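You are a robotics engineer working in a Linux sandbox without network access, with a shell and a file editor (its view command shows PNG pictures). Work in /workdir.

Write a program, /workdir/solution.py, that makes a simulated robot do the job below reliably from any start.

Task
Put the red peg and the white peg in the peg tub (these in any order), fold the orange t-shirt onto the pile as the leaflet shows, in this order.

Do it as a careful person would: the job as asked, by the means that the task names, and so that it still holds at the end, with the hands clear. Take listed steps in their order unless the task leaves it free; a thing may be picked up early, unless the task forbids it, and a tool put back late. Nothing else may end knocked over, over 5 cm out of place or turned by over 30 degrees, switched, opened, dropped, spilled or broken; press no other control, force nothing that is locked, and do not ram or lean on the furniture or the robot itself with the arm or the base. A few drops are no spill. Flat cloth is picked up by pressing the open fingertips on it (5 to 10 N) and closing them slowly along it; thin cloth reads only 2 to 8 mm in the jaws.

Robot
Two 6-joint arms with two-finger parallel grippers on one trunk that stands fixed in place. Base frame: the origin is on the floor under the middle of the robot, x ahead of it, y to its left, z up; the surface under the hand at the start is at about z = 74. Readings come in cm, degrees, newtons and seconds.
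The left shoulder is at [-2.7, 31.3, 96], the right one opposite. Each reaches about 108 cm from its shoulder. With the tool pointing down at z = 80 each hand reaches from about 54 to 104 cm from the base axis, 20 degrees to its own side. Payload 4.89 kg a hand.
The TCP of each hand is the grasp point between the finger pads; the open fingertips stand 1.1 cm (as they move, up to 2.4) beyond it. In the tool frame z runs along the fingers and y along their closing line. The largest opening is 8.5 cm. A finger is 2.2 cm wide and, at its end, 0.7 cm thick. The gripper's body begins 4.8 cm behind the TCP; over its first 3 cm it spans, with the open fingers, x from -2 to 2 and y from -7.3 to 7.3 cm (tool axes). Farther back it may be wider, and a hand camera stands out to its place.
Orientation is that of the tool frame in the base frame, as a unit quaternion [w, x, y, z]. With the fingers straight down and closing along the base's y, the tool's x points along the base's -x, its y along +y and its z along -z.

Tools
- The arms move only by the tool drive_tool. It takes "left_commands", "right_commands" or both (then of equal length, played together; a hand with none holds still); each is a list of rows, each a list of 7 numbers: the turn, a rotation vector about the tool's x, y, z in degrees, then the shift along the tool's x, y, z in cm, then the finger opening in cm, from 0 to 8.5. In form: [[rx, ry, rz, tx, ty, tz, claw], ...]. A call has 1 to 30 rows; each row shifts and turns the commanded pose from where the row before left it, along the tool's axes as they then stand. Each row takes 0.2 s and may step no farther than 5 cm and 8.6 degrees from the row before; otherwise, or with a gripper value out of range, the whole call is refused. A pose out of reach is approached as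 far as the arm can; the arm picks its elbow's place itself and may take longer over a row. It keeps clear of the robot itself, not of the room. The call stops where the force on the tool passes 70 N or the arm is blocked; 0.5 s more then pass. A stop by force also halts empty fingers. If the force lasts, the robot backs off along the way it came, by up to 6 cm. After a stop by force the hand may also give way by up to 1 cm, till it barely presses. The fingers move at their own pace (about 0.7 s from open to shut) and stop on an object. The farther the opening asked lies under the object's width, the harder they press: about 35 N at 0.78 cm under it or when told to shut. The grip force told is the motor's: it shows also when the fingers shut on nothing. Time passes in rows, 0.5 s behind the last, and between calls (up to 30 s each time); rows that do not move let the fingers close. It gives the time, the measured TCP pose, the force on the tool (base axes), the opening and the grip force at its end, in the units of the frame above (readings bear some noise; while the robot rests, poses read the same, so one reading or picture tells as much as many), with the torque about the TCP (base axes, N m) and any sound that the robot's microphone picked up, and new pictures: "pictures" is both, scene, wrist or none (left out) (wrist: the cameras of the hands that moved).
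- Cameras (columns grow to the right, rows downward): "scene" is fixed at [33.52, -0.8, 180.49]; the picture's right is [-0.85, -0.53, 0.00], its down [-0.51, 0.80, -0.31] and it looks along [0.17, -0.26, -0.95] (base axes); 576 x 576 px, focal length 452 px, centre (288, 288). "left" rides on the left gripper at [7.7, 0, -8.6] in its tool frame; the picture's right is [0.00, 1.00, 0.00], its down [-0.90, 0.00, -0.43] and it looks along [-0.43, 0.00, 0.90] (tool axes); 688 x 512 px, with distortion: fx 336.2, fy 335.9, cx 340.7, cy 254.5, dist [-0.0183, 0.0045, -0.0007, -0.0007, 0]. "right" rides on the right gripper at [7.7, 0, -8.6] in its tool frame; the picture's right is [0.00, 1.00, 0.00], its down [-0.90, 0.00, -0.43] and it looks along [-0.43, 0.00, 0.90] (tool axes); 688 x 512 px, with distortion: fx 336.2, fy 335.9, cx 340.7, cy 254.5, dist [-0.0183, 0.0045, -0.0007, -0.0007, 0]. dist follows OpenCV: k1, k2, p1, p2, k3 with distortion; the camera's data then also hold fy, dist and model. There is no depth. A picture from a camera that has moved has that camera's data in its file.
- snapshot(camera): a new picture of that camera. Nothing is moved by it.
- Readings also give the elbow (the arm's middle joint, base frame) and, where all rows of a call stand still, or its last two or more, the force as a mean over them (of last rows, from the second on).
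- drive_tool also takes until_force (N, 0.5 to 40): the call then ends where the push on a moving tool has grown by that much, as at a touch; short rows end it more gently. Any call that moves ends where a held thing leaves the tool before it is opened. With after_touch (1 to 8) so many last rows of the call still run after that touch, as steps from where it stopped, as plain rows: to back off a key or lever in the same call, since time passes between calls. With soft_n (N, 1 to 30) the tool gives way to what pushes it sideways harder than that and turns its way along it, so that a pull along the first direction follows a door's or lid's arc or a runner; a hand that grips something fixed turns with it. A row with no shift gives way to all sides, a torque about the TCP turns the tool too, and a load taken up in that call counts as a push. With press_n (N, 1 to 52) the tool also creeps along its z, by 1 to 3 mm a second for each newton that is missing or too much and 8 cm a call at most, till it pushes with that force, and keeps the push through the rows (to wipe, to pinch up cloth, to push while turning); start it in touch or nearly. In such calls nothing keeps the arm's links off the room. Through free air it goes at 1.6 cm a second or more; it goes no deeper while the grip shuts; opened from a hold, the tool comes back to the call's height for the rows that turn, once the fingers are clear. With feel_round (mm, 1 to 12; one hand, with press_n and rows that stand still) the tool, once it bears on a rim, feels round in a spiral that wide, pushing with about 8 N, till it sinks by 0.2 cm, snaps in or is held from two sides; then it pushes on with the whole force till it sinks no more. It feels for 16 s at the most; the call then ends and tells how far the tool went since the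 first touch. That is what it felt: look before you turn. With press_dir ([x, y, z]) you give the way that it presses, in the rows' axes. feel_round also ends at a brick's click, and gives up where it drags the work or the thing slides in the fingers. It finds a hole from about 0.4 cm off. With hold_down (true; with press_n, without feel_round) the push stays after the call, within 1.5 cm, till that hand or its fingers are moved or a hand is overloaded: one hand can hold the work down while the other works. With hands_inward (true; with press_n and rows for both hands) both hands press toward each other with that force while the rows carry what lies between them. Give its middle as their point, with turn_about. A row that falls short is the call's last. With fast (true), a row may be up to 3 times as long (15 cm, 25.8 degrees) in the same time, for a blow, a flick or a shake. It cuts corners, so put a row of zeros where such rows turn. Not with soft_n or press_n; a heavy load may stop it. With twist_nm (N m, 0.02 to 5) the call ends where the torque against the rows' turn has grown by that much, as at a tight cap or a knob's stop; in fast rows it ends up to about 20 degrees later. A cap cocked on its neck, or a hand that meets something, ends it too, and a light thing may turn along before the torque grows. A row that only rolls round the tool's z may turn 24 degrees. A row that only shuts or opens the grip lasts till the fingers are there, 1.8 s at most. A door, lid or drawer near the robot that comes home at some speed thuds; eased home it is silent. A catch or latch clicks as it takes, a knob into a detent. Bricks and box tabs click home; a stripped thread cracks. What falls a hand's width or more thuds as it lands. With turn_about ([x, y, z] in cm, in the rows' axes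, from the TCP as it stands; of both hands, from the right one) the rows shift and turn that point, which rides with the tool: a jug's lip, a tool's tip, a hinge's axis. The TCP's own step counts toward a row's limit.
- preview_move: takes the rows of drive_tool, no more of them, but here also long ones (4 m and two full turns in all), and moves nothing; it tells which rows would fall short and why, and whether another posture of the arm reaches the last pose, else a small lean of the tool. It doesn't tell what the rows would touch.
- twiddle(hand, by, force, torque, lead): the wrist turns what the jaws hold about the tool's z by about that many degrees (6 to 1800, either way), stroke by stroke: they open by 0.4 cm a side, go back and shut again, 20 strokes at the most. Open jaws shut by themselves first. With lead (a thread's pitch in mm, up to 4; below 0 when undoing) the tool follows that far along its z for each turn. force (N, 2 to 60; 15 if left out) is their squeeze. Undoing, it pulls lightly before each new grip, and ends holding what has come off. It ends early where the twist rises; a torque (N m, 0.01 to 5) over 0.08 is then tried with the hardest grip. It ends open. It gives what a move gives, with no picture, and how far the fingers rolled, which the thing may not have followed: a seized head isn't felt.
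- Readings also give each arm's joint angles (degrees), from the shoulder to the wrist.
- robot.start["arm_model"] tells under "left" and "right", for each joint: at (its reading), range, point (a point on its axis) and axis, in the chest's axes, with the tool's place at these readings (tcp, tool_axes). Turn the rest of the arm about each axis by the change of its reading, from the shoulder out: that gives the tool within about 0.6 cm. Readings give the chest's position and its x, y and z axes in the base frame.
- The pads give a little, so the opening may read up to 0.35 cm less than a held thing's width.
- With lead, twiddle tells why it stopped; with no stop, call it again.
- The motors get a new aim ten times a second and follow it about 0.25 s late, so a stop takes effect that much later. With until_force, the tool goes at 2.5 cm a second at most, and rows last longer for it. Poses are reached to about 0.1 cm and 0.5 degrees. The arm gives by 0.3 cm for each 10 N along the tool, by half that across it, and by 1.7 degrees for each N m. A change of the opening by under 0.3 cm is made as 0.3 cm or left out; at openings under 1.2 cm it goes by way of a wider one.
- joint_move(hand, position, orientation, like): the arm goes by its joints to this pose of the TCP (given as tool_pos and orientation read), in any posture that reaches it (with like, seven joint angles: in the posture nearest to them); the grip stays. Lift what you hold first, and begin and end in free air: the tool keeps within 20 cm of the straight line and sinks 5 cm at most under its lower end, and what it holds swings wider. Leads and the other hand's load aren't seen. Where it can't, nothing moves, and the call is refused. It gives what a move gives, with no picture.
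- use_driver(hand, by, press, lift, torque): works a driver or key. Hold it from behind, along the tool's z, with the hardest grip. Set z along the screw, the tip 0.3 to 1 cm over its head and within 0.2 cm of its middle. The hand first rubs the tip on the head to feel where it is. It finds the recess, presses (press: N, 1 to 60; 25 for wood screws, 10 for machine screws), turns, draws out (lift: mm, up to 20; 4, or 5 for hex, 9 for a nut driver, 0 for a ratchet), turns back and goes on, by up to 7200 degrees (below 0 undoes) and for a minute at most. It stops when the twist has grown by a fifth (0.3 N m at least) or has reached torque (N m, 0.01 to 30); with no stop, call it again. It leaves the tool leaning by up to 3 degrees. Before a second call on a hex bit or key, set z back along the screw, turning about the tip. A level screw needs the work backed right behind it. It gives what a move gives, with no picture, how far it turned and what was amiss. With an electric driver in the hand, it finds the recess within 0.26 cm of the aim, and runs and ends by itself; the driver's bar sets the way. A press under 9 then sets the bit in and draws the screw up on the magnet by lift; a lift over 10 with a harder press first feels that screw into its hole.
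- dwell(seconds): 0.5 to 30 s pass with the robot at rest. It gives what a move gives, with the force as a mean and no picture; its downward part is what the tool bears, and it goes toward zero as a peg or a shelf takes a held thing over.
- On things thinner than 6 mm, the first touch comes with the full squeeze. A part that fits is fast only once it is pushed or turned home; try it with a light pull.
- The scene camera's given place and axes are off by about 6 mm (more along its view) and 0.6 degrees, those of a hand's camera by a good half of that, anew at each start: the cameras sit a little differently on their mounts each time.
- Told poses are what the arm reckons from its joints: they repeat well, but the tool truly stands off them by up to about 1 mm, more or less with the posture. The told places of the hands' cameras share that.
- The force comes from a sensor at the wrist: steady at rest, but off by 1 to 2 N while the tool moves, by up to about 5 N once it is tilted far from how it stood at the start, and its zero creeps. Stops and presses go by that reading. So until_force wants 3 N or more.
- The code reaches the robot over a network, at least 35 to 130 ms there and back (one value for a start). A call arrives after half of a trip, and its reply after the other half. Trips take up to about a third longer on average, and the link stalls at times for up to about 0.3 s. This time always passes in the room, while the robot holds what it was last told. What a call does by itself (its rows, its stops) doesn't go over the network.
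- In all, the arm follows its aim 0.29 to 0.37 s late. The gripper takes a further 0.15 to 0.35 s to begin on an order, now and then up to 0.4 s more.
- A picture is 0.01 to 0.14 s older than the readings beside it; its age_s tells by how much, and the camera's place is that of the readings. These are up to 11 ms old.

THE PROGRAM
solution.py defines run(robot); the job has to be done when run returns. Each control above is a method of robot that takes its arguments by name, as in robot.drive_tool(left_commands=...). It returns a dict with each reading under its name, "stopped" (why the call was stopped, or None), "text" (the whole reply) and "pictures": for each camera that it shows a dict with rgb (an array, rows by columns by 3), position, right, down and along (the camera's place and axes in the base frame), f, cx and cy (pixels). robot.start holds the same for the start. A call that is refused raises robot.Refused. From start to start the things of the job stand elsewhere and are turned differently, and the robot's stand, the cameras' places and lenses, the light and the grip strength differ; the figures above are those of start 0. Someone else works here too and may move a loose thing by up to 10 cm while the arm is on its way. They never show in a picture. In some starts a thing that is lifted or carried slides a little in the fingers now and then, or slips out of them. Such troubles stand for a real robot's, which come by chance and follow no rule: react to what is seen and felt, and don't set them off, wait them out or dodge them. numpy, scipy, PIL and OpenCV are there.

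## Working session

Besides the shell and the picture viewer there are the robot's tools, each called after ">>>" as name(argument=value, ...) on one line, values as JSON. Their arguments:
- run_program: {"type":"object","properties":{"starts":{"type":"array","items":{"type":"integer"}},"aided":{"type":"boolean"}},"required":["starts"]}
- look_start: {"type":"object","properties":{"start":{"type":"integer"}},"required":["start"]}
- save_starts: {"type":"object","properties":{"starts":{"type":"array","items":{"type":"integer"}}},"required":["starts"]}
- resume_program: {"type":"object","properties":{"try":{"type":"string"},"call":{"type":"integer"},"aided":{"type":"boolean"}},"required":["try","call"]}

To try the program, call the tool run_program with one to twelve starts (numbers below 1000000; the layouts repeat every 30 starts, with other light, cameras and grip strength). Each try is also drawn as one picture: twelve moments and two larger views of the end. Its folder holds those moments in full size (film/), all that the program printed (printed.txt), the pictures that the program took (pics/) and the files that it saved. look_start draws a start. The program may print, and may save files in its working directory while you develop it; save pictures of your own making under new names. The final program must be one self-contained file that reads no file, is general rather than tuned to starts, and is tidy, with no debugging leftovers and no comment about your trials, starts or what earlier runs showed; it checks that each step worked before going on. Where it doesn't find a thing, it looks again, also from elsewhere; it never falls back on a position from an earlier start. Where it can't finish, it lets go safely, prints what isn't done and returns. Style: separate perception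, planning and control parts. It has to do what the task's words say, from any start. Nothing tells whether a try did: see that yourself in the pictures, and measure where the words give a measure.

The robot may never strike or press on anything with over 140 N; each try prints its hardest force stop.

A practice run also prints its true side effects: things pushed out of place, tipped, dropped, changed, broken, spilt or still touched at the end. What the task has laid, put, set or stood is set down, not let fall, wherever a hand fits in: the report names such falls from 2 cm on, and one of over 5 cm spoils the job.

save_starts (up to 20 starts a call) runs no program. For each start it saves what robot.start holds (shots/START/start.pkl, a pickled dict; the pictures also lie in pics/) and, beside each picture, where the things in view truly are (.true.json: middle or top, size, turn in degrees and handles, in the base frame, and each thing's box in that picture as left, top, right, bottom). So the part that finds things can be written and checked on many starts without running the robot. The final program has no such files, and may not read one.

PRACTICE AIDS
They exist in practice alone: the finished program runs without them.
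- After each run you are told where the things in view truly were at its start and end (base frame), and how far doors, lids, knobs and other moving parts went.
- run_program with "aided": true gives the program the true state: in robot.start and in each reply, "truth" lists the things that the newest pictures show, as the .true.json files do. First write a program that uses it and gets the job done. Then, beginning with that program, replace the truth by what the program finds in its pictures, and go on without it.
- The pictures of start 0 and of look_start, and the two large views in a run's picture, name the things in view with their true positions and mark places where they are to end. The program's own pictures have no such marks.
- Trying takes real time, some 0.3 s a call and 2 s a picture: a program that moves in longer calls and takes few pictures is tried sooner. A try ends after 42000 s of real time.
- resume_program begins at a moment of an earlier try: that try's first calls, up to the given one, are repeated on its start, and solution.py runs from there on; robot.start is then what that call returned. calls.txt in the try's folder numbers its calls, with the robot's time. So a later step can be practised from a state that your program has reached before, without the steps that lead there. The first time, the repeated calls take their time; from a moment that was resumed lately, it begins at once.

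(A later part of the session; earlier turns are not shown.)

```bash
cd /workdir; cat src/30_routes.py
```

```text
# ---------------------------------------------------------------- planning: routes for the arms

TRAVEL_HEIGHT = 20.0
# Shut fingers that read less than this hold nothing.
NO_CLOTH = 0.07
PITCHES = np.arange(-52, 53, 4.0)
# Leans, outward from the shoulder and across: a moderate one any way, a strong one only outward.
LEANS = np.array([(i + j / 2, j * 0.866) for i, j in product(range(-7, 8), repeat=2)]) * 11.0
LEANS = LEANS[np.linalg.norm(LEANS, axis=1) < np.where(LEANS[:, 0] > 1.7 * np.abs(LEANS[:, 1]), 73, 51)]

Stage = namedtuple('Stage', 'spots cost centres radii steady')
Choice = namedtuple('Choice', 'cost yaw skew keys')
# Where a thing is to be looked for: a disc round a frame's origin, at some height.
Place = namedtuple('Place', 'frame radius height')


@dataclass
class Key:
    """A place that the fingertips pass, turned by so much since the hold; as the cloth is flipped over
    (from 0 to 1), so is the hold's skew. The planner picks the lean: any ('free'), one about the
    closing line ('level') or the wished one ('fixed'). It keeps the nearer to the wish the keener the key is,
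    and changes it the less the steadier the key is."""
    point: np.ndarray
    height: float
    turn: float = 0.0
    flip: float = 0.0
    wish: np.ndarray = (0.0, 0.0)
    mode: str = 'free'
    steady: float = 1.0
    fast: bool = False
    keen: float = 1.0


@dataclass
class Hold:
    """A place where a hand takes hold, the heading along which it closes, and by how much that may be skewed.
    With a tilt, the finger on the side of that heading stands lower than the other; with a scoop,
    that finger makes all the way as they close. A pinch presses with the force and should read a width from
    least to most; one that sweeps should leave no cloth behind that finger."""
    point: np.ndarray
    height: float
    closing: float
    opening: float
    slack: float = 45.0
    tilt: float = 0.0
    scoop: bool = False
    hover: float = 6.0
    force: float = 7.0
    least: float = NO_CLOTH
    most: float = 1.9
    sweeps: bool = False

    def key(self, above, steady):
        return Key(self.point, self.height + above, wish=-self.tilt * towards(self.closing), mode='level', steady=steady,
                   keen=5 if self.sweeps and not above else 1)


@dataclass
class Move:
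    """One way to do a step: a hold for each hand, the named legs that follow (name: hand: keys),
    where it leaves the thing, how much less it is liked than the best way, the mark that it aims at,
    and how wide the fingers stand as they wipe."""
    holds: dict
    legs: dict
    result: Place
    penalty: float = 0.0
    mark: Frame = None
    release: float = 2.5


@dataclass
class Plan:
    """A move with the spots of each hand for each leg, beginning with 'travel' and 'down'."""
    move: Move
    legs: dict
    cost: float


class Router:
    """Finds yaws and leans that keep both arms in reach, a gap apart and clear of the boxes.
    A hand with nothing to do rests so far outward."""

    def __init__(self, arms, boxes, gap, outward):
        self.arms, self.boxes, self.gap, self.outward = arms, boxes, gap, outward

    def options(self, hand, key, yaw):
        """The spots that serve a key, with their costs and spheres."""
        arm, wish, across = self.arms[hand], np.asarray(key.wish, float), towards(yaw + 90)
        leans = {'fixed': wish[None], 'level': PITCHES[:, None] * towards(yaw) + wish @ across * across,
                 'free': LEANS @ Frame(0, arm.bearing(key.point)).axes}[key.mode]
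        spots = np.column_stack([np.tile([*key.point, key.height, yaw], (len(leans), 1)), leans])
        cost, centres, radii = arm.posture(spots, FAST_SPAN if key.fast else EASY_SPAN)
        cost += key.keen * (np.linalg.norm(leans - wish, axis=1) / 30) ** 2
        bulk, reach = centres[:, :-FINGER_SPHERES], radii[:-FINGER_SPHERES]
        hits = bulk[:, :, 2] < reach + 1.0
        for box in self.boxes:
            hits |= np.hypot(box.distance(bulk[:, :, :2]), np.maximum(0, bulk[:, :, 2] - box.height)) < reach + 0.7
        fine = np.isfinite(cost) & ~hits.any(1)
        return Stage(spots[fine], cost[fine], centres[fine], radii, key.steady)

    @staticmethod
    def change(before, after):
        leans = (Frame(0, stage.spots[0, 3]).local(stage.spots[:, 4:]) for stage in (before, after))
        return after.steady * (cdist(*leans) / 20) ** 2

    def alone(self, stages):
        """The least cost of one arm's way if the other arm weren't there."""
        if any(len(stage.spots) == 0 for stage in stages):
            return np.inf
        cost = stages[0].cost
        for before, after in zip(stages, stages[1:]):
            cost = (cost[:, None] + self.change(before, after)).min(0) + after.cost
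        return cost.min()

    def crowding(self, left, right):
        """What each pair of the two arms' spots costs by their nearness."""
        (p, p_squared), (q, q_squared) = ((np.float32(c), np.float32((c * c).sum(-1))) for c in
                                          (left.centres.transpose(1, 0, 2), right.centres.transpose(1, 0, 2)))
        gap = np.full((len(left.spots), len(right.spots)), np.inf, np.float32)
        for centres, squared, radius in zip(p, p_squared, np.float32(left.radii)):
            apart = np.sqrt(np.abs(squared[:, None] + q_squared[:, None] - 2 * centres @ q.transpose(0, 2, 1)))
            gap = np.minimum(gap, (apart - np.float32(right.radii)[:, None, None]).min(0) - radius)
        return np.where(gap < self.gap, np.inf, (np.maximum(0, self.gap + 3 - gap) / 2) ** 2)

    def together(self, left, right, bound):
        """The cheapest ways of both arms through their stages, if under the bound: the cost and each arm's spots."""
        cost, trail = np.zeros((1, 1)), []
        for k in range(1, len(left)):
            by_left = cost.T[None] + self.change(left[k - 1], left[k]).T[:, None]
            by_right = by_left.min(2)[:, None] + self.change(right[k - 1], right[k]).T[None]
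            trail.append((by_left.argmin(2), by_right.argmin(2)))
            cost = by_right.min(2) + left[k].cost[:, None] + right[k].cost + self.crowding(left[k], right[k])
            if not cost.min() < bound:
                return np.inf, None
        i, j = np.unravel_index(cost.argmin(), cost.shape)
        spots = []
        for k in range(len(left) - 1, 0, -1):
            spots.append((left[k].spots[i], right[k].spots[j]))
            from_left, from_right = trail[k - 1]
            j = from_right[i, j]
            i = from_left[i, j]
        return cost.min(), dict(zip(HANDS, np.array(spots[::-1]).transpose(1, 0, 2)))

    def untwist(self, tips, sense):
        """Places that take two hands round each other, from tips till each is on its own side."""
        line = tips[0, :2] - tips[1, :2]
        twist = wrap(heading(line) - self.arms['left'].ahead - 90)
        if abs(twist) > 150 and twist * sense < 0:
            twist += 360 * sense
        count = int(max(0, abs(twist) - 45) / 18 + 0.99)
        middle, height = tips[:, :2].mean(0), np.maximum(tips[:, 2], TRAVEL_HEIGHT)
        places = [np.column_stack([tips[:, :2], height])] if count or (tips[:, 2] < 13).any() else []
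        for k in range(1, count + 1):
            half = towards(heading(line) - np.sign(twist) * 18 * k) * max(np.linalg.norm(line) / 2, min(13, 7 + 1.5 * k))
            places.append(np.column_stack([[middle + half, middle - half], height]))
        return places

    def way(self, start, goal, sense):
        """Places of both hands' fingertips between start and goal."""
        first, last = self.untwist(start, sense), self.untwist(goal, sense)[::-1]
        p, q = ([start] + first)[-1], (last + [goal])[0]
        count = max(2, int(np.linalg.norm(q - p, axis=1).max() / 14) + 1)
        between = [p + (q - p) * k / count for k in range(1, count)]
        for place in between:
            place[:, 2] = np.maximum(place[:, 2], TRAVEL_HEIGHT)
        return np.array(first + between + last)

    def ranked(self, hand, start, way, choices):
        """The five best of one arm's choices, each with its least cost, its own cost and its stages."""
        first = choices[0].keys[0]
        gone = np.cumsum(np.linalg.norm(np.diff([start[:3], *way, [*first.point, first.height]], axis=0), axis=1) + 3)
        found = []
        for cost, yaw, skew, keys in choices:
            work = [self.options(hand, key, yaw + key.turn - 2 * skew * key.flip) for key in keys]
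            if np.isfinite(self.alone(work)):
                yaws = start[3] + (yaw - start[3]) * gone / gone[-1]
                stages = [Stage(start[None], np.zeros(1), None, None, 1.0)]
                stages += [self.options(hand, Key(tip[:2], tip[2], steady=0.5), y) for tip, y in zip(way, yaws)]
                found.append((cost + self.alone(stages + work), cost, stages + work))
        return sorted((entry for entry in found if np.isfinite(entry[0])), key=lambda entry: entry[0])[:5]

    def solve(self, start, choices, names, bound=np.inf):
        """The cost and the spots for each leg; names tells to which leg each of the choices' keys belongs."""
        best = (bound, None)
        here = np.array([start[hand][:3] for hand in HANDS])
        goal = np.array([[*choices[hand][0].keys[0].point, choices[hand][0].keys[0].height] for hand in HANDS])
        for way in {way.tobytes(): way for way in (self.way(here, goal, sense) for sense in (1, -1))}.values():
            ranked = [self.ranked(hand, start[hand], way[:, k], choices[hand]) for k, hand in enumerate(HANDS)]
            for left, right in sorted(product(*ranked), key=lambda pair: pair[0][0] + pair[1][0])[:10]:
                if left[0] + right[0] > best[0] - 1:
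                    break
                cost, spots = self.together(left[2], right[2], best[0] - left[1] - right[1])
                if cost + left[1] + right[1] < best[0]:
                    labels = np.array(['travel'] * len(way) + names)
                    best = (cost + left[1] + right[1],
                            {name: {hand: spots[hand][labels == name] for hand in HANDS} for name in dict.fromkeys(labels)})
        return best

    @staticmethod
    def staying(spot, count=1):
        return [Choice(0.0, spot[3], 0.0, [Key(spot[:2], spot[2], wish=spot[4:], mode='fixed', steady=0.5)] * count)]

    def travel(self, start, goals):
        """The legs that take the empty hands to goals, and a hand without one to rest; None if there are none."""
        choices = {hand: self.staying(goals.get(hand, self.arms[hand].rest(self.outward))) for hand in HANDS}
        return self.solve(start, choices, ['travel'])[1]

    @staticmethod
    def refined(move):
        """The legs with keys put into their long stretches, but for those that go at a set pace."""
        last = {hand: hold.key(0, 1) for hand, hold in move.holds.items()}
        legs = {}
        for name, leg in move.legs.items():
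            legs[name] = {hand: [] for hand in leg}
            for keys in zip(*leg.values()):
                length = max(np.hypot(np.linalg.norm(key.point - last[hand].point), key.height - last[hand].height)
                             + abs(key.turn - last[hand].turn) / 8 for hand, key in zip(leg, keys))
                count = 1 if keys[0].fast or keys[0].steady >= 30 else int(length / 12) + 1
                for hand, key in zip(leg, keys):
                    lines = {field: np.linspace(getattr(last[hand], field), getattr(key, field), count + 1)
                             for field in ('point', 'height', 'turn', 'flip', 'wish')}
                    legs[name][hand] += [replace(key, **{field: line[k] for field, line in lines.items()})
                                         for k in range(1, count + 1)]
                    last[hand] = key
        return legs

    def plan(self, start, move, bound=np.inf):
        """A plan for the move that costs less than the bound, or None."""
        legs = self.refined(move)
        names = ['travel', 'down'] + [name for name, leg in legs.items() for _ in next(iter(leg.values()))]
        choices = {hand: self.staying(arm.rest(self.outward), len(names)) for hand, arm in self.arms.items()}
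        for hand, hold in move.holds.items():
            keys = [hold.key(hold.hover, 0.5), hold.key(0, 30)] + [key for leg in legs.values() for key in leg[hand]]
            bearing, choices[hand] = self.arms[hand].bearing(hold.point), []
            for skew, quarter in product(np.unique(np.linspace(-hold.slack, hold.slack, 7)), (90, -90)):
                roll = wrap(hold.closing + quarter + skew - bearing)
                cost = (5 * skew / max(hold.slack, 30)) ** 2 + (roll / 130) ** 2
                choices[hand].append(Choice(cost, bearing + roll, skew, keys))
        cost, spots = self.solve(start, choices, names, bound - move.penalty)
        if spots is None:
            return None
        for name in spots.keys() - {'travel'}:
            spots[name] = {hand: spots[name][hand] for hand in move.holds}
        return Plan(move, spots, cost + move.penalty)

    def best_plan(self, start, moves):
        """The best plan for any of the moves, or None. A move is skipped once an easy plan for a better one is found."""
        best = None
        for move in sorted(moves, key=lambda move: move.penalty):
            if best is None or best.cost > move.penalty + 8:
                best = self.plan(start, move, best.cost if best else np.inf) or best
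        return best

    def viewpoints(self, hands, centre, radius, height):
        """Hands and spots from which the hand's camera sees a disc over its fingers, the steepest first."""
        for lean, hand in product((-10, 0, 8, 16, 24, 32, 40), hands):
            yaw = self.arms[hand].bearing(centre)
            spot = np.array([0, 0, 0, yaw, *(lean * towards(yaw))])
            tcp, turn = tool_poses(spot)
            slant = np.radians(lean + 10.5)
            away = max(24, radius * (2.5 * np.cos(slant) + np.sin(slant)))
            camera = np.append(centre - away * np.sin(slant) * towards(yaw), height + away * np.cos(slant))
            spot[:3] = camera - turn[0] @ HAND_CAMERA - tcp[0]
            spot[2] = max(spot[2], 14)
            if self.arms[hand].posture(spot)[0][0] < 1:
                yield hand, spot
```

```bash
cd /workdir; cat src/35_moves.py
```

```text
# ---------------------------------------------------------------- planning: the moves of the job
# Each function yields the ways to do one step. A hold on cloth leaves the point under its inner finger
# between the fingertips, so that is the point which a fold takes to its mirror image.

PEG_CARRY = 7.5
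SLEEVE_SPAN, HEM_SPAN = 40.3, 28.0
# The hands' way in a swing, from their farthest place, with heights: a short one, and one with a backswing.
SHORT_SWING = [(-26, 46), (-13, 41), (0, 37), (0, 47), (0, 36), (0, 22), (-3, 10)]
LONG_SWING = [(0, 44), (-12, 41), (-24, 41), (-24, 48), (-12, 41), (0, 36), (0, 45), (0, 33), (0, 19), (-3, 9)]
LEAST_FLAP = 4.0
# Half the distance between the hands that carry the folded shirt, and how far inside its collar they hold it
# so as to have the hem too.
CARRY_SIDE, CARRY_INSET = 6.1, 7.0
PACKET_HEIGHT = 1.3
# The folded shirt: a frame in its middle that heads for its open end, the left and the right tip of its collar
# as seen from the middle of the fold, the height of what it lies on, and whether its print is up.
Packet = namedtuple('Packet', 'frame length tips floor face_up')


def finger_room(hold, points):
    """How near some points come to the open fingertips of a hold."""
    local = np.abs(Frame(hold.point, hold.closing).local(points))
    return float(np.max(np.abs(local - [hold.opening / 2 + 0.45, 0]) - [0.45, FINGER_HALF_WIDTH], axis=1).min())


def peg_moves(peg, floor, others, tub, slot):
    """Takes a peg, with the fingers clear of the other pegs, to one side of the tub (slot: 1 or -1) and lowers it."""
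    outline = np.linspace(PEG_OUTLINE, np.roll(PEG_OUTLINE, 1, 0), 8).reshape(-1, 2)
    place = tub.frame.outer([0, 1.5 * slot])
    for station, opening in product((0, 1, -1, 2), (4.2, 3.2)):
        hold = Hold(peg.outer([station, 0]), floor + 0.25, peg.angle + 90, opening, slack=0, hover=7)
        room = min([0.7] + [finger_room(hold, other.outer(outline)) for other in others])
        for hand, skew, tilt in product(HANDS, (0, 25, -25), (0, 14)):
            turn = wrap(tub.frame.angle + skew - peg.angle, 180)
            goal = place + station * towards(peg.angle + turn)
            keys = [Key(point, height, by, wish=(tilt, 0), mode='level', steady=steady) for point, height, by, steady in
                    ((hold.point, PEG_CARRY, 0, 25), (goal, PEG_CARRY, turn, 25), (goal, 1.2, turn, 30))]
            yield Move({hand: hold}, {'carry': {hand: keys[:2]}, 'lower': {hand: keys[2:]}},
                       Place(Frame(place, 0), 5, TUB_FLOOR),
                       (abs(skew) + tilt) / 4 + 4 * abs(station) + 5 * (4.2 - opening) + 50 * (0.7 - room))


def abreast(line, span, path, turn, **how):
    """Keys for both hands, a span apart across a frame's first axis; path: places along it, with heights."""
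    return {hand: [Key(line.outer([along, SIDE[hand] * span / 2]), height, turn, **how) for along, height in path]
            for hand in HANDS}


def shifted(leg, shifts):
    """A planned leg with each hand's spots moved level by that hand's shift."""
    return {hand: spots + [*shifts[hand], 0, 0, 0, 0] for hand, spots in leg.items()}


def inner_point(hold):
    return hold.point - hold.opening / 2 * towards(hold.closing)


def clear_of(things, hold):
    """The hold, moved inward till its outer finger keeps off the things."""
    way = towards(hold.closing)
    for back in np.arange(0, 4, 0.25):
        if all(thing.distance(hold.point + (hold.opening / 2 + 0.7 - back) * way) > 2 for thing in things):
            break
    return replace(hold, point=hold.point - back * way)


def sleeve_holds(points):
    ends = sleeve_ends(points)
    across = heading(ends[0] - ends[1])
    grips = [end + 2.7 * unit(points[np.linalg.norm(points - end, axis=1) < 4].mean(0) - end) for end in ends]
    return {hand: Hold(grip, 1.0, across + 90, 4.0, slack=90, hover=13) for hand, grip in zip(HANDS, grips)}, across


def sleeve_moves(points, middle):
    """Lifts the heap by the sleeves that stick out of it, spreads them and lays it with the hem nearest."""
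    holds, across = sleeve_holds(points)
    turn = wrap(90 - across)
    for end, aside in ((24, 0), (20, 0), (20, 2), (17, 2)):
        line = Frame(np.array([0, middle - aside]), 0)
        lay = abreast(line, SLEEVE_SPAN, [(4, 36), (5.5, 29), (0.75 * end + 1.5, 14.5)], turn)
        for hand, keys in abreast(line, SLEEVE_SPAN - 2 * aside, [(end, 1.5)], turn).items():
            lay[hand] += keys
        legs = {'rise': {hand: [Key(hold.point + 2 * SIDE[hand] * towards(across), 14)] for hand, hold in holds.items()},
                'lift': abreast(line, 30, [(end - 14, 38)], turn),
                'spread': abreast(line, SLEEVE_SPAN, [(end - 14, 38)], turn, steady=30), 'lay': lay}
        yield Move(holds, legs, Place(line.moved([end - 6, 0]), 26, 0.8), 24 - end + 2 * aside)


def fetch_moves(points, middle):
    """Drags the heap by one sleeve to where both hands reach it well."""
    holds, _ = sleeve_holds(points)
    goal = np.array([13, middle - 3])
    for hand in HANDS:
        hold = holds['right']
        keys = [Key(hold.point, 5), Key(hold.point + goal - points.mean(0), 5),
                Key(hold.point + goal - points.mean(0), 1.5)]
        yield Move({hand: hold}, {'lay': {hand: keys}}, Place(Frame(goal, 0), 20, 0.8))


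def hem_moves(points, middle, hem):
    """Lifts the shirt by the corners of its hem, swings it out and draws it back flat, with the hem at a = hem."""
    corners = [extreme(points, (-1, 0.7 * SIDE[hand])) for hand in HANDS]
    edge = Frame(0, heading(corners[0] - corners[1]) - 90)
    holds = {hand: Hold(np.maximum(corner + edge.outer([0.9, -1.4 * SIDE[hand]]), [1.8, -np.inf]), 0.7,
                        edge.angle + 180, 2.2, least=0.17) for hand, corner in zip(HANDS, corners)}
    line, turn = Frame(np.array([0, middle]), 0), -wrap(edge.angle)
    for far, path, penalty in ((25, SHORT_SWING, 0), (23, SHORT_SWING, 5), (20, LONG_SWING, 8), (18, LONG_SWING, 18),
                               (16, LONG_SWING, 40)):
        ahead = line.moved([far, 0])
        legs = {'rise': {hand: [Key(hold.point + edge.outer([5, 0]), 14)] for hand, hold in holds.items()},
                'lift': abreast(line, HEM_SPAN, [(12, 44)], turn), 'back': abreast(ahead, HEM_SPAN, path[:1], turn),
                'swing': abreast(ahead, HEM_SPAN, path[1:], turn, steady=100, fast=True),
                'lay': abreast(line, HEM_SPAN, [((far - 3 + hem) / 2, 5), (hem + 1, 1.2)], turn)}
        yield Move(holds, legs, Place(line.moved([hem + 20, 0]), 28, 0.4), penalty)


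def flap_keys(crease, start, goal, high, end, pull=0.0, stretch=0.0):
    """Keys that take a held point over a crease, given as a frame on it that heads the way of the fold.
    With a pull, the cloth is first dragged so far the other way, and the crease with it; the flap stretches by so much."""
    start, goal = start - [pull, 0], goal - [pull, 0]
    lean = -25 * towards(crease.angle)
    keys = []
    if pull:
        keys += [Key(crease.outer(start + [pull + 1.5, 0]), 5, wish=-lean / 3, steady=2),
                 Key(crease.outer(start + [0.69 * high - 1 - stretch, 0]), 1.25 * high, steady=2)]
    for angle in np.radians([50, 90, 130, 180][bool(pull):]):
        part = (1 - np.cos(angle)) / 2
        keys.append(Key(crease.outer(start + part * (goal - start)), 0.8 + part * (end - 0.8) + high * np.sin(angle),
                        0, part, -lean * np.cos(angle), steady=2))
    return keys


def wiped(keys, way, lower=0.0):
    """For each hand, the key at which the opened fingers have stroked the end of the cloth flat."""
    ends = {hand: keys[hand][-1] for hand in keys}
    return {hand: [replace(end, point=end.point + way, height=end.height - lower, steady=30)] for hand, end in ends.items()}


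def flap_places(shirt, side, half_width):
    """Where a flap that still lies out can be taken: lists of places at the sleeve and at the hem, the best first."""
    tip = extreme(shirt.points[shirt.points[:, 0] > 20], (0, side))[0]
    hem = np.clip(extreme(shirt.points, (-1, 0.7 * side))[0], 0, 4) + 2.2
    stations = {'sleeve': [tip - back for back in (0, 3, 6, 10) if tip - back > 18], 'hem': [hem]}
    places = {part: [np.array([along, side * edge]) for along, edge in zip(alongs, shirt.edge(side, alongs))
                     if edge > half_width + LEAST_FLAP] for part, alongs in stations.items()}
    return {part: group for part, group in places.items() if group}


def overshoot(part, side, alone, drawn):
    """How far past its mirror image a held point is taken, across the crease and along it.
    A sleeve that goes alone heads for the collar, so that the side seam takes the hem along."""
    if alone:
        return np.array([-0.2, 2.5 * side * (part == 'sleeve')])
    return np.array([1.0 if part == 'sleeve' and side < 0 and not drawn else -0.4, 0])


def side_moves(shirt, side, half_width, body, things, pull, alone=True):
    """Folds one side and its sleeve in; body is half the width of the flat shirt. A hand alone does one part."""
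    groups = flap_places(shirt, side, half_width)
    crease = Frame(shirt.frame.outer([0, side * half_width]), shirt.frame.angle - 90 * side)
    choices = [(list(groups), 0)] if groups else []
    if len(groups) > 1 and alone:
        choices += [(['sleeve'], 60), (['hem'], 200)]
    for (parts, penalty), order in product(choices, (HANDS, HANDS[::-1])):
        drawn = pull if len(parts) > 1 else 0
        for places in product(*(enumerate(groups[part]) for part in parts)):
            holds, keys = {}, {}
            for hand, part, (_, place) in zip(order, parts, places):
                hold = Hold(shirt.frame.outer(place - [0, 0.8 * side]), 0.7, crease.angle + 180, 3.4, tilt=5)
                holds[hand] = clear_of(things, hold)
                start = crease.local(inner_point(holds[hand]))
                flat = start if part == 'sleeve' else crease.local(shirt.frame.outer([2.2, side * (body - 2.5)]))
                goal = flat * [-1, 1] + overshoot(part, side, len(parts) == 1, drawn > 0)
                keys[hand] = flap_keys(crease, start, goal, max(6 if drawn else 2.5, -0.62 * start[0]),
                                       2.0 if part == 'sleeve' else 1.6, drawn, 3.7 if part == 'sleeve' else 1.8)
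            yield Move(holds, {'lay': keys, 'wipe': wiped(keys, 3 * towards(crease.angle))},
                       Place(shirt.middle.moved(-drawn * towards(crease.angle)), 27, 0.5),
                       penalty + 9 * sum(rank ** 2 for rank, _ in places), mark=crease)


def hem_hold(shirt, side):
    """A hold at a corner of the folded hem. The outer finger stands on the table, if there is room for it."""
    corner, closing = shirt.frame.outer(shirt.corner(side) - [0, 2.0 * side]), shirt.frame.angle + 180
    if corner[0] < 1.6:
        return Hold(np.maximum(corner + [0.8, 0], [0.3, -np.inf]), 1.0, closing, 3.4, 30, 5, True, least=0.2)
    return Hold(np.maximum(corner + [1.1, 0], [2.8, -np.inf]), 1.0, closing, 3.8, 30, 13, True, force=9, least=0.2)


def hem_up_moves(shirt, goal):
    """Folds the hem up to just short of the collar and draws the fold to a = goal."""
    length = shirt.length / 2 + 1.9
    crease = Frame(shirt.frame.outer([shirt.length - length, 0]), shirt.frame.angle)
    wanted, way = max(0.0, crease.origin[0] - goal), towards(crease.angle)
    holds = {hand: hem_hold(shirt, SIDE[hand]) for hand in HANDS}
    starts = {hand: crease.local(inner_point(hold)) for hand, hold in holds.items()}
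    for pull in (wanted, 0.85 * wanted, 0.7 * wanted, 0):
        keys = {hand: flap_keys(crease, start, start * [-1, 1] - [0.1, 0], 9 + 0.35 * min(pull, 18), 2.0, pull)
                for hand, start in starts.items()}
        yield Move(holds, {'hoist': {hand: keys[hand][:-2] for hand in HANDS},
                           'lay': {hand: keys[hand][-2:] for hand in HANDS}, 'wipe': wiped(keys, 3.5 * way, 0.5)},
                   Place(crease.moved((length / 2 - pull) * way), 18, 1.2), 2 * (wanted - pull),
                   mark=crease.moved((length - pull) * way))


def carry_keys(start, end, hang, floors, station, twist, flip):
    """Keys for a hand that holds so far from the fold, at a station across it; start and end are frames on the fold.
    A shirt that is turned over is drawn on a little at last, which straightens it."""
    def key(frame, along, across, height, lean, turn, flipped):
        return Key(frame.outer([along, across]), height, turn, flip * flipped, -lean * towards(frame.angle), steady=6)

    top, over, count = max(*floors, 1.0) + hang + 3, start.outer([0.45 * hang, 0]), int(abs(twist) / 20) + 1
    keys = [key(start, along, station, height, lean, 0, flipped) for along, height, lean, flipped in
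            ((hang, floors[0] + 3, 10, 0), (0.6 * hang, floors[0] + 0.8 * hang, 0, 0.3), (0.45 * hang, top, 0, 0.5))]
    for part in np.arange(1, count + 1) / count:
        middle = Frame(over + part * (end.origin - over), start.angle + part * twist)
        keys.append(key(middle, 0, station, top, 0, part * twist, 0.5))
    return keys + [key(end, along, -station if flip else station, floors[1] + height, lean, twist, flipped)
                   for along, height, lean, flipped in
                   ((0.3, hang + 0.3, 0, 0.5), (3.7, hang - 1.7, 0, 0.5), (0.55 * hang, 0.62 * hang, 8, 0.6),
                    (0.85 * hang, 0.3 * hang + 0.7, 15, 0.8), (hang + 1.5 * flip, 1.7, 20, 1))]


def carry_moves(packet, goal):
    """Lifts the folded shirt by its open end, turns it as it hangs and lays it as the goal lies:
    onward, or else back over its fold, which turns it over."""
    flip, hang = packet.face_up != goal.face_up, packet.tips[:, 0].min() - CARRY_INSET
    start = Frame(packet.frame.outer([-packet.length / 2, 0]), packet.frame.angle)
    end = Frame(goal.frame.outer([-packet.length / 2 + (-1.2 if flip else 1.0), 0]), goal.frame.angle)
    least = wrap(end.angle - start.angle + 180 * flip)
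    twists = [least] + [least - 360 * np.sign(least)] * int(abs(least) > 140)
    styles = ((16, 0, 0), (12, 0, 15), (12, 30, 30), (8, 30, 50)) if packet.floor == 0 else ((6, 0, 0), (6, 30, 20))
    for (tilt, slack, penalty), tips, twist in product(styles, (packet.tips, packet.tips[::-1]), twists):
        holds, keys = {}, {}
        for hand, (tip, station) in zip(HANDS, tips):
            opening = min(8.4, tip + 1.1 - hang)
            height = packet.floor + 0.3 + (opening / 2 + 0.7) * np.sin(np.radians(tilt))
            holds[hand] = Hold(start.outer([hang + opening / 2, station]), height, start.angle, opening, slack, tilt, True,
                               force=12, least=0.3, most=1.9 if packet.floor else 2.6, sweeps=True)
            keys[hand] = carry_keys(start, end, hang, (packet.floor, goal.floor), station, twist, flip)
        yield Move(holds, {'carry': {hand: keys[hand][:-5] for hand in HANDS},
                           'lay': {hand: keys[hand][-5:] for hand in HANDS},
                           'wipe': wiped(keys, (CARRY_INSET + 0.9) * towards(end.angle), -0.3)},
                   Place(goal.frame, 18, goal.floor + PACKET_HEIGHT), penalty, release=4.6)


def halfway_places(packet, arms, things):
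    """Frames on the table for the folded shirt, turned about a quarter to either side, the easiest to reach first."""
    half = np.array([packet.length / 2, 10])
    rim = np.array([(x, y) for x in (-1, 0, 1, 1.45) for y in (-1, 0, 1)]) * half
    found = []
    for angle in arms['left'].ahead + np.array([75, 90, 105, -75, -90, -105]):
        options = []
        for middle in product(np.arange(12., 31, 2), np.arange(10., 41, 2)):
            frame = Frame(np.array(middle), angle)
            points = frame.outer(rim)
            if points[:, 0].min() > 2 and all(thing.distance(points).min() > 3 for thing in things):
                reach = np.array([arm.distance(point) for arm in arms.values() for point in points[[0, 2, 6, 8]]])
                effort = np.sum(np.maximum(0, reach - 80) ** 2) + np.sum(np.maximum(0, 52 - reach) ** 2)
                options.append((effort + 0.05 * np.sum((frame.origin - packet.frame.origin) ** 2), frame))
        found += sorted(options, key=lambda option: option[0])[:1]
    return [frame for _, frame in sorted(found, key=lambda option: option[0])]


def edge_misfit(packet, pile):
    """How far an edge of the packet lies off that of the pile at most."""
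    points = pile.frame.local(packet.frame.outer(packet.points))
    return float(np.abs([points.min(0) + pile.half, points.max(0) - pile.half]).max())


def faults(packet, pile):
    """In what the packet on the pile isn't neat."""
    points = pile.frame.local(packet.frame.outer(packet.points))
    low, high = points.min(0), points.max(0)
    checks = {'its size is not that of the pile': np.abs(high - low - 2 * pile.half).max() > 2.5,
              'its edges are off those of the pile': edge_misfit(packet, pile) > 2.5,
              'it is not square': len(points) * PIXEL ** 2 < 0.8 * np.prod(high - low)}
    return [fault for fault, found in checks.items() if found]
```

```bash
cd /workdir; cat src/40_control.py
```

```text
# ---------------------------------------------------------------- control: the hands


class Hands:
    """Drives the arms through spots and takes pictures, in the work frame."""

    def __init__(self, robot):
        self.robot = robot
        self.reading = robot.start
        self.frame = Frame(np.zeros(2), 0.0)
        self.yaw = dict.fromkeys(HANDS, 0.0)
        self.opening = {hand: min(8.5, robot.start[hand + '_width']) for hand in HANDS}

    def set_frame(self, frame):
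        self.yaw = {hand: yaw + self.frame.angle - frame.angle for hand, yaw in self.yaw.items()}
        self.frame = frame

    def pose(self, hand):
        w, x, y, z = self.reading[hand + '_orientation']
        turn = Rotation.from_euler('z', -self.frame.angle, degrees=True) * Rotation.from_quat([x, y, z, w])
        return self.frame.place(self.reading[hand + '_tool_pos']), turn.as_matrix()

    def spots(self, hands=HANDS):
        return {hand: spot_of(*self.pose(hand), self.yaw[hand]) for hand in hands}

    def width(self, hand):
        return self.reading[hand + '_width']

    def steps(self, tracks, step, turn):
        """The tracks cut into steps that fit a row, the same number for each hand."""
        last, cut = self.spots(tracks), {hand: [] for hand in tracks}
        for goals in zip(*tracks.values()):
            for count in range(1, 200):
                lines = [np.linspace(last[hand], goal, count + 1) for hand, goal in zip(tracks, goals)]
                if all(np.linalg.norm(np.diff(p, axis=0), axis=1).max() <= step
                       and Rotation.from_matrix(t[:-1].transpose(0, 2, 1) @ t[1:]).magnitude().max() <= np.radians(turn)
                       for p, t in map(tool_poses, lines)):
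                    break
            for hand, line in zip(tracks, lines):
                cut[hand] += list(line[1:])
                last[hand] = line[-1]
        return cut

    def rows(self, hand, spots, opening):
        position, turn = self.pose(hand)
        rows = []
        for p, t in zip(*tool_poses(np.array(spots))):
            spin = Rotation.from_matrix(turn.T @ t).as_rotvec(degrees=True)
            rows.append([*map(float, spin), *map(float, turn.T @ (p - position)), float(opening)])
            position, turn = p, t
        return rows

    def can_follow(self, legs):
        """Whether the robot's own preview finds the legs in reach."""
        tracks = {hand: [spot] for hand, spot in self.spots().items()}
        for leg in legs.values():
            count = len(next(iter(leg.values())))
            for hand, track in tracks.items():
                track += list(leg[hand]) if hand in leg else track[-1:] * count
        chosen = np.unique(np.linspace(len(tracks['left']) - 1, 1, 30).round().astype(int))
        rows = {hand + '_commands': self.rows(hand, np.array(track)[chosen], self.opening[hand])
                for hand, track in tracks.items()}
        try:
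            text = self.robot.preview_move(**rows)['text']
        except self.robot.Refused:
            return True
        shortfalls = re.findall(r'short by ([\d.]+) cm and ([\d.]+) degrees', text)
        return all(float(cm) < 0.8 and float(degrees) < 4 for cm, degrees in shortfalls)

    def drive(self, rows, **how):
        try:
            self.reading = self.robot.drive_tool(**{hand + '_commands': rows[hand] for hand in rows}, **how)
        except self.robot.Refused as refusal:
            raise Trouble(f'a move was refused: {refusal}') from None
        for hand in rows:
            self.opening[hand] = rows[hand][-1][6]
        return self.reading['stopped']

    def follow(self, tracks, opening=None, step=4.9, rest=0, **how):
        """Goes through the spots. Tells whether it ended on a touch that was asked for."""
        cut = self.steps(tracks, *((14.9, 25.5) if how.get('fast') else (step, 8.5)))
        rows = {}
        for hand, spots in cut.items():
            spots += spots[-1:] * rest
            rows[hand] = self.rows(hand, spots, (opening or {}).get(hand, self.opening[hand]))
        count = len(next(iter(rows.values())))
        for first in range(0, count, 30):
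            stopped = self.drive({hand: rows[hand][first:first + 30] for hand in rows}, **how)
            for hand, spots in cut.items():
                near = spots[(first + min(count, first + 30)) // 2 if stopped else min(count, first + 30) - 1]
                self.yaw[hand] = spot_of(*self.pose(hand), near[3])[3]
            if stopped and 'until_force' in how and 'as much as was asked' in stopped:
                return True
            if stopped:
                raise Trouble(f'a move was stopped: {stopped}')
        for hand, spot in self.spots(cut).items():
            if np.linalg.norm((spot - cut[hand][-1])[:3]) > 2.0:
                raise Trouble(f'the {hand} hand fell short')
        return False

    def grip(self, openings):
        """Rows that only move the fingers; openings: hand: one opening for each row."""
        if self.drive({hand: [[0.0] * 6 + [float(w)] for w in openings[hand]] for hand in openings}):
            raise Trouble(f'the grip was stopped: {self.reading["stopped"]}')

    def pinch(self, holds, harder):
        """Presses the open fingertips on the cloth and closes them slowly along it; the tool follows a little later."""
        widest = max(hold.opening for hold in holds.values())
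        still, count = int(3 + 0.9 * widest), max(4, int(widest / 0.75))
        shut = np.clip((np.arange(still + count + 2) + 1 - still) / count, 0, 1)
        shares = np.diff(np.interp(np.arange(len(shut) + 1) - 1.75, np.arange(len(shut)), shut))
        rows = {}
        for hand, hold in holds.items():
            turn = self.pose(hand)[1]
            closing = towards(hold.closing + wrap(heading(turn[:, 1]) - hold.closing, 180))
            sink = np.sin(np.radians(hold.tilt)) + 0.06 * hold.sweeps
            way = -turn.T @ np.append(hold.scoop * closing, sink) * hold.opening / 2
            rows[hand] = [[0.0] * 3 + list(map(float, way * share)) + [float(hold.opening * (1 - part))]
                          for share, part in zip(shares, shut)]
        if self.drive(rows, press_n=max(hold.force for hold in holds.values()) + harder):
            raise Trouble(f'the pinch was stopped: {self.reading["stopped"]}')

    def wipe(self, tracks, opening):
        """Frees the cloth, and opens the fingers on while they stroke it."""
        self.grip({hand: [2.5] * 2 for hand in tracks})
        self.follow(tracks, opening=dict.fromkeys(tracks, opening), step=1.5)

    def let_go(self, hands, opening, rise):
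        self.grip({hand: [opening] * 2 for hand in hands})
        self.follow({hand: [spot + [0, 0, rise, 0, 0, 0]] for hand, spot in self.spots(hands).items()})

    def retrace(self, legs):
        """Goes back to where the legs begin, from the spot of theirs that is nearest."""
        tracks = {hand: np.concatenate([leg[hand] for leg in legs]) for hand in legs[0]}
        off = sum(np.linalg.norm(tracks[hand][:, :3] - spot[:3], axis=1) for hand, spot in self.spots(tracks).items())
        self.follow({hand: track[max(0, off.argmin() - 1)::-1] for hand, track in tracks.items()}, step=3.5)

    def picture(self, camera):
        """A new picture, with its camera's place and axes in the work frame."""
        picture = dict(self.robot.snapshot(camera=camera)['pictures'][camera])
        picture.update({axis: self.frame.direction(picture[axis]) for axis in ('right', 'down', 'along')},
                       position=self.frame.place(picture['position']), on_hand=camera in HANDS)
        return picture
```

```bash
cd /workdir; cat src/50_job.py
```

```text
# ---------------------------------------------------------------- control: the job

# The gap between the arms and how far outward an idle one rests, tried in this order.
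CAUTION = ((2.5, 40), (4.0, 15), (5.5, 65))
HEAP_SIZE = np.array([3.5, 3.5]), 10
LEAFLET = Box(Frame(np.array([70., 25.]), 0), np.array([15., 32.]), 27)
PACE = {'rise': {}, 'lift': {}, 'spread': {'until_force': 3}, 'back': {'step': 3, 'rest': 4}, 'swing': {'fast': True},
        'hoist': {'step': 3.5}, 'carry': {'step': 3.5, 'rest': 2}, 'lay': {'step': 3.5}}


class Job:
    def __init__(self, robot):
        self.hands = Hands(robot)
        self.arms = {hand: Arm(hand, self.hands.frame) for hand in HANDS}
        self.boxes, self.tried = {}, []
        self.pile_place = self.place = self.middle = None

    # ---- moving and looking

    def checked(self, search, legs_of):
        """What search finds with the least caution that the robot's preview accepts, else the first it finds."""
        first = None
        for gap, outward in CAUTION:
            found = search(Router(self.arms, list(self.boxes.values()), gap, outward), self.hands.spots())
            if found and self.hands.can_follow(legs_of(found)):
                return found
            first = first or found
            if not first and outward == CAUTION[1][1]:
                break
        return first

    def go(self, goals):
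        """Takes the empty hands to goals, or to rest. Tells whether there was a way."""
        legs = self.checked(lambda router, start: router.travel(start, goals), lambda legs: legs)
        if legs:
            self.hands.follow(legs['travel'], opening=dict.fromkeys(goals, 8.5))
        return bool(legs)

    def approach(self, moves):
        """Plans the best of the moves and takes the hands over its holds."""
        moves = list(moves)
        plan = self.checked(lambda router, start: router.best_plan(start, moves), lambda plan: plan.legs)
        if plan is None:
            raise Trouble('it is out of reach')
        self.hands.follow(plan.legs['travel'], opening={hand: hold.opening for hand, hold in plan.move.holds.items()})
        return plan

    def view(self, centre, radius, height, hands=HANDS):
        """A picture of a disc by a hand's camera, or None."""
        hands = sorted(hands, key=lambda hand: self.arms[hand].distance(centre))
        for hand, spot in Router(self.arms, [], *CAUTION[0]).viewpoints(hands, np.asarray(centre), radius, height):
            if self.go({hand: spot}):
                return self.hands.picture(hand)
        return None

    def look(self, name, find, centre, radius, height=0.0, hands=HANDS):
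        """What find makes of a picture of a disc; failing that, of pictures from farther off and from either side."""
        for wider, eyes in ((0, hands), (6, hands[:1]), (6, hands[-1:]), (14, hands)):
            picture = self.view(centre, radius + wider, height, eyes)
            found = None if picture is None else find(picture)
            if found is not None:
                return found
        raise Trouble(f'the {name} was not found')

    @staticmethod
    def repeat(name, look, done, act, tries, seen=None):
        """Looks and acts in turn till the step is seen to be done, or so many times; gives what was seen last."""
        seen = look() if seen is None else seen
        for _ in range(tries):
            if done(seen):
                break
            try:
                act(seen)
            except Trouble as trouble:
                print(f'{name}: {trouble}')
            seen = look()
        return seen

    def until(self, name, look, done, act, tries, seen=None):
        """The same for a step without which the job can't go on."""
        seen = self.repeat(name, look, done, act, tries, seen)
        if not done(seen):
            raise Trouble(f'{name} did not work')
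        return seen

    # ---- the table

    def set_frame(self, inner):
        """Works from now on in a frame that is given in the present one."""
        frame = Frame(self.hands.frame.outer(inner.origin), self.hands.frame.angle + inner.angle)
        self.pile_place = inner.local(self.pile_place)
        self.place = self.place._replace(frame=Frame(inner.local(self.place.frame.origin), 0))
        self.hands.set_frame(frame)
        self.arms = {hand: Arm(hand, frame) for hand in HANDS}

    def survey(self):
        for outward in (40, 65, 15):
            self.go({hand: arm.rest(outward) for hand, arm in self.arms.items()})
            layout = find_layout(self.hands.picture('scene'))
            if layout:
                break
        else:
            raise Trouble('the pile and the shirt were not found')
        self.pile_place, heap, frame = layout
        self.place = Place(Frame(heap, 0), 20, 0.8)
        self.set_frame(frame)
        self.boxes = {'leaflet': LEAFLET, 'heap': Box(self.place.frame, *HEAP_SIZE)}
        about = self.pile_place[0] + np.array([-4.5, 4.5])
        self.set_frame(self.look('edge of the table',
                                 lambda picture: table_frame(picture, self.pile_place, 0, 4, about), (8, 5), 26))
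        self.see_pile()

    def see_pile(self):
        pile = self.look('pile', lambda picture: find_pile(picture, self.pile_place), self.pile_place, 16, PILE_HEIGHT)
        self.boxes['pile'], self.pile_place = pile, pile.frame.origin
        return pile

    def see_tub(self):
        """The tub, and the colours of the pegs that are in it."""
        def find(picture):
            tub = find_tub(picture, near)
            return tub and (tub, [colour for colour in PEGS if peg_in_tub(picture, colour, tub)])

        if 'tub' in self.boxes:
            near = self.boxes['tub'].frame.origin
        else:
            near = self.pile_place + [22, 0]
            near = self.look('tub', find, near, 22, TUB_HEIGHT)[0].frame.origin
        self.boxes['tub'], pegs = self.look('tub', find, near, 11, TUB_HEIGHT)
        return self.boxes['tub'], pegs

    # ---- the pegs

    def see_pegs(self, colours):
        """The frames of those pegs that are found, each with the height of what it lies on: the pile or the table."""
        pile, tub = self.boxes['pile'], self.boxes['tub']
        round_pile = [pile.frame.outer(place) for place in ((16, 0), (0, 14), (0, -14), (16, 16), (16, -16))]
        for centre, radius in [(pile.frame.origin, 13), *((place, 15) for place in round_pile), (pile.frame.origin, 18)]:
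            picture, pegs = self.view(centre, radius, PILE_HEIGHT), {}
            for colour, floor in product(colours, (0.0, PILE_HEIGHT)) if picture else ():
                peg = find_peg(picture, colour, centre, radius, floor)
                if peg and (pile.distance(peg.origin) == 0) == (floor > 0) and tub.distance(peg.origin) > 0:
                    pegs[colour] = peg, floor
            if pegs:
                return pegs
        raise Trouble(f'the {colours[0]} peg was not found')

    def move_peg(self, colours, tub):
        """Moves the peg that has been tried least."""
        pegs = self.see_pegs(colours)
        colour = min(pegs, key=self.tried.count)
        self.tried.append(colour)
        peg, floor = pegs.pop(colour)
        plan = self.approach(peg_moves(peg, floor, [other for other, _ in pegs.values()], tub, PEGS[colour]))
        ((hand, hold),), legs = plan.move.holds.items(), plan.legs
        opening = hold.opening
        try:
            self.hands.follow(legs['down'], until_force=5)
            there = find_peg(self.hands.picture(hand), colour, peg.origin, 1.5, floor, peg.angle + np.array([-8, 0, 8]))
            if there is None or self.hands.spots()[hand][2] > floor + 1.0:
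                raise Trouble('the peg is not between the fingers')
            self.hands.grip({hand: [0.8] * 3})
            if not 1.1 < self.hands.width(hand) < 2.3:
                raise Trouble('the fingers did not get the peg')
            self.carry_peg(hand, legs, tub)
            opening = self.hands.width(hand) + 0.9
        finally:
            self.hands.let_go([hand], opening, 9)

    def carry_peg(self, hand, legs, tub):
        """Lowers the peg into the tub; if the tub isn't there any more, back to where it was taken."""
        self.hands.follow(legs['carry'])
        shift = tub_shift(self.hands.picture(hand), tub)
        if shift is None or np.linalg.norm(shift) < 2:
            self.hands.follow(legs['lower'], until_force=5)
            if self.hands.spots()[hand][2] < 2.8:
                return
        self.hands.follow({hand: legs['carry'][hand][::-1]})
        self.hands.follow(legs['down'], until_force=5)
        raise Trouble('the way into the tub is not free')

    def stow_pegs(self):
        def move_next(seen):
            tub, stowed = seen
            self.move_peg([colour for colour in PEGS if colour not in stowed], tub)

        self.until('stowing the pegs', self.see_tub, lambda seen: len(seen[1]) == len(PEGS), move_next, 9)

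    # ---- the shirt

    def see_shirt(self, hands=HANDS):
        """The points that the shirt covers."""
        frame, radius, height = self.place
        return self.look('shirt', lambda picture: find_shirt(picture, frame.origin, height), frame.origin, radius,
                         height, hands)

    def measure(self, straight, guide=None):
        return Outline(self.see_shirt(), self.place.frame.angle, straight, guide)

    def has_cloth(self, hand, hold):
        if self.hands.width(hand) < hold.least:
            return False
        if not hold.sweeps:
            return True
        spot = self.hands.spots()[hand]
        return left_behind(self.hands.picture(hand), Frame(spot[:2], hold.closing), PILE_HEIGHT * (spot[2] > 3)) < 1.2

    def take_hold(self, plan):
        """Pinches the cloth. A hand that did not get it well lets go and tries again, harder."""
        holds = plan.move.holds
        for harder in (0, 3, 6):
            if harder:
                self.hands.let_go(holds, 2.5, 3)
                self.hands.follow({hand: plan.legs['travel'][hand][-1:] for hand in holds},
                                  opening={hand: hold.opening for hand, hold in holds.items()})
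            self.hands.follow({hand: plan.legs['down'][hand] for hand in holds}, step=3.1)
            self.hands.pinch(holds, harder)
            if any(self.hands.width(hand) > hold.most for hand, hold in holds.items()):
                raise Trouble('the fingers got more than the shirt')
            holds = {hand: hold for hand, hold in holds.items() if not self.has_cloth(hand, hold)}
            if not holds:
                return
        if any(hold.sweeps or self.hands.width(hand) < NO_CLOTH for hand, hold in holds.items()):
            raise Trouble('the fingers did not get the cloth')

    def handle(self, moves, **checks):
        """Pinches the cloth, does the best of the moves and lets go; after trouble, where it took hold.
        A check is made after the leg of its name, and may change the legs that are still to come."""
        plan = self.approach(moves)
        holds, legs = plan.move.holds, {name: leg for name, leg in plan.legs.items() if name != 'travel'}
        try:
            self.take_hold(plan)
            for name in plan.move.legs:
                if name == 'wipe':
                    self.hands.wipe(legs[name], plan.move.release)
                    break
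                self.hands.follow(legs[name], **PACE[name])
                if name != 'lay' and any(self.hands.width(hand) < NO_CLOTH for hand in holds):
                    raise Trouble('the cloth slipped out')
                if name in checks:
                    checks[name](plan.move, legs)
            self.place = plan.move.result
        except Trouble:
            self.hands.retrace(list(legs.values()))
            raise
        finally:
            self.hands.let_go(holds, max(3.6, plan.move.release), 7)

    def keep_span(self, _, legs):
        """Makes the hands keep a little less than the span at which they stopped."""
        spots = self.hands.spots()
        more = spots['left'][1] - spots['right'][1] - 0.5 - SLEEVE_SPAN
        legs['lay'] = shifted(legs['lay'], {hand: [0, SIDE[hand] * more / 2] for hand in HANDS})

    def narrow_strip(self, move, legs):
        """Draws the flap on where the folded shirt is still wider than the pile."""
        way, more = towards(move.mark.angle), {}
        for hand, spot in self.hands.spots(move.holds).items():
            width = strip_width(self.hands.picture(hand), Frame(spot[:2], move.mark.angle + 90))
            more[hand] = np.clip(1.4 * np.nan_to_num(width - 2 * self.boxes['pile'].half[1] - 1), 0, 4.5) * way
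        if np.abs(list(more.values())).max() > 0.6:
            self.hands.follow({hand: spots[-1:] for hand, spots in shifted(legs['lay'], more).items()}, step=1.5)
            legs['wipe'] = shifted(legs['wipe'], more)

    def aim_hem(self, move, legs):
        """Shifts the rest of the hem's way by as much as the collar lies off its mark."""
        shift = collar_shift([self.hands.picture(hand) for hand in HANDS], move.mark)
        for name in ('lay', 'wipe') if shift is not None else ():
            legs[name] = shifted(legs[name], dict.fromkeys(HANDS, shift))

    def open_heap(self, points):
        self.boxes['heap'] = Box(Frame(points.mean(0), 0), *HEAP_SIZE)
        self.handle([*sleeve_moves(points, self.middle),
                     *(replace(move, penalty=60) for move in fetch_moves(points, self.middle))], spread=self.keep_span)
        del self.boxes['heap']

    def lay_flat(self):
        """Opens the heap and swings the shirt out till it lies smooth, or at last with no more than a pleat."""
        def see():
            return common(*(self.see_shirt((hand,)) for hand in HANDS)) if 'heap' in self.boxes else self.see_shirt()

        def is_flat(points, slack=0.0):
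            try:
                return not is_heap(points) and Outline(points, 0, 22.5).lies_open(slack)
            except Trouble:
                return False

        def shake_out(points):
            if is_heap(points):
                return self.open_heap(points)
            self.boxes.pop('heap', None)
            reach = min(arm.distance((36, self.middle + 10)) for arm in self.arms.values())
            return self.handle(hem_moves(points, self.middle, np.interp(reach, [97, 102, 108], [4.6, 3.5, 2.2])))

        points = self.repeat('laying the shirt flat', see, is_flat, shake_out, 4)
        points = self.until('laying the shirt flat', see, lambda seen: is_flat(seen, 1.0), shake_out, 3, points)
        near = self.place.frame.origin
        if self.look('shirt', lambda picture: find_print(picture, near), near, *self.place[1:]):
            raise Trouble('the shirt has come to lie print up')
        return Outline(points, 0, 22.5)

    def fold_sides(self, shirt):
        """The right side first; if the left one is out of reach of both hands, the shirt is drawn over in that fold.
        Each fold is measured by the other side."""
        def fold(side, half_width, pull, see, seen, **checks):
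            def act(now):
                self.handle(side_moves(now, side, half_width, body, self.things(), pull), **checks)

            return self.until('folding a side in', see, lambda now: not flap_places(now, side, half_width), act, 4, seen)

        half, body = self.boxes['pile'].half[1] - 0.5, shirt.width / 2
        router = Router(self.arms, list(self.boxes.values()), *CAUTION[0])
        plan = router.best_plan(self.hands.spots(), side_moves(shirt, 1, half, body, [], 0, alone=False))
        room = shirt.frame.origin[1] - half - self.left_of_things() - 2
        shirt = fold(-1, half, room if room > 3 and (plan is None or plan.cost > 30) else 0,
                     lambda: self.measure(22.5, (0, body)).head_for_neck(), shirt.head_for_neck())
        crease = shirt.side_line(-1)
        fold(1, half + np.clip(half + np.polyval(crease, 20), -1.2, 1.2) / 2, 0, lambda: self.measure(22.5, crease), shirt,
             lay=self.narrow_strip)

    def things(self):
        return [self.boxes['pile'], self.boxes['tub']]

    def left_of_things(self):
        return max(self.boxes['pile'].corners[:, 1].max(), self.boxes['tub'].corners[:, 1].max() - 1.8)

    def fold_hem(self):
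        """The farther off the shirt lies, the nearer its fold is drawn, if need be over the table's edge."""
        def fold(shirt):
            far = max(self.arms[hand].distance((27, shirt.middle.origin[1] + SIDE[hand] * CARRY_SIDE)) for hand in HANDS)
            self.handle(hem_up_moves(shirt, np.interp(far, [83, 93], [3.5, -5.5])), hoist=self.aim_hem)

        length = 2 * self.boxes['pile'].half[0]
        self.until('folding the hem up', lambda: self.measure(35), lambda shirt: shirt.length < length + 5, fold, 3)

    def see_packet(self):
        """The folded shirt and its outline. One that hangs over the edge is taken to be about as long as the pile."""
        frame, radius, height = self.place
        points, face_up = self.look('shirt', lambda picture: find_packet(picture, frame.origin, height), frame.origin,
                                    radius, height)
        shirt, pile = Outline(points, frame.angle, 19), self.boxes['pile']
        if np.abs([shirt.length, shirt.width] - 2 * pile.half).max() > 6:
            raise Trouble('the shirt has come unfolded')
        floor = pile.height if pile.distance(shirt.middle.origin) == 0 else 0.0
        length = 2 * pile.half[0] + 0.6 if shirt.frame.origin[0] < 0 else shirt.length
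        return Packet(Frame(shirt.frame.outer([shirt.length - length / 2, 0]), shirt.frame.angle), length,
                      shirt.collar_tips(CARRY_SIDE) + [length - shirt.length, 0], floor, face_up), shirt

    def carry_on(self, packet):
        """Carries the folded shirt onto the pile or, where the hands can't turn it so far at once, half the way."""
        def best(begin, end):
            return router.best_plan(self.hands.spots(), carry_moves(begin, end))

        pile = self.boxes['pile']
        goal = packet._replace(frame=pile.frame, floor=pile.height, face_up=True)
        router = Router(self.arms, list(self.boxes.values()), *CAUTION[0])
        direct = best(packet, goal)
        ways = [(direct.cost, goal)] if direct else []
        for face_up, frame in product((True,) if packet.face_up else (True, False),
                                      halfway_places(packet, self.arms, self.things())[:5]):
            penalty = 10 if face_up else 35
            cost = min([cost for cost, _ in ways], default=np.inf)
            place = packet._replace(frame=frame, floor=0.0, face_up=face_up)
            onward = cost > penalty + 35 and not packet.floor and best(place, goal)
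            first = onward and penalty + onward.cost < cost and best(packet, place)
            if first:
                ways.append((penalty + onward.cost + first.cost, place))
        if not ways:
            raise Trouble('it is out of reach')
        self.handle(carry_moves(packet, min(ways, key=lambda way: way[0])[1]))

    def stack(self):
        pile = self.see_pile()
        seen = self.until('turning the shirt over', self.see_packet, lambda seen: seen[0].face_up and seen[0].floor,
                          lambda seen: self.carry_on(seen[0]), 5)
        _, shirt = self.repeat('squaring the shirt', self.see_packet, lambda seen: edge_misfit(seen[1], pile) < 2.3,
                               lambda seen: self.carry_on(seen[0]), 2, seen)
        if faults(shirt, pile):
            raise Trouble('the shirt is folded, but ' + ' and '.join(faults(shirt, pile)))

    def fold_shirt(self):
        self.see_pile()
        self.middle = max(self.left_of_things() + 24.8, self.arms['left'].base[1] - 64)
        self.fold_sides(self.lay_flat())
        self.fold_hem()
        self.stack()


PEGS = {'white': -1, 'red': 1}


def run(robot):
    job = Job(robot)
    to_do = {'put the pegs in the tub': job.stow_pegs, 'fold the shirt onto the pile': job.fold_shirt}
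    try:
        job.survey()
        for name, step in list(to_do.items()):
            step()
            del to_do[name]
    except Exception as trouble:
        print(f'Not done: {"; ".join(to_do)} ({trouble}).')
    try:
        job.go({})
    except Trouble as trouble:
        print(f'The hands could not be drawn back ({trouble}).')
```

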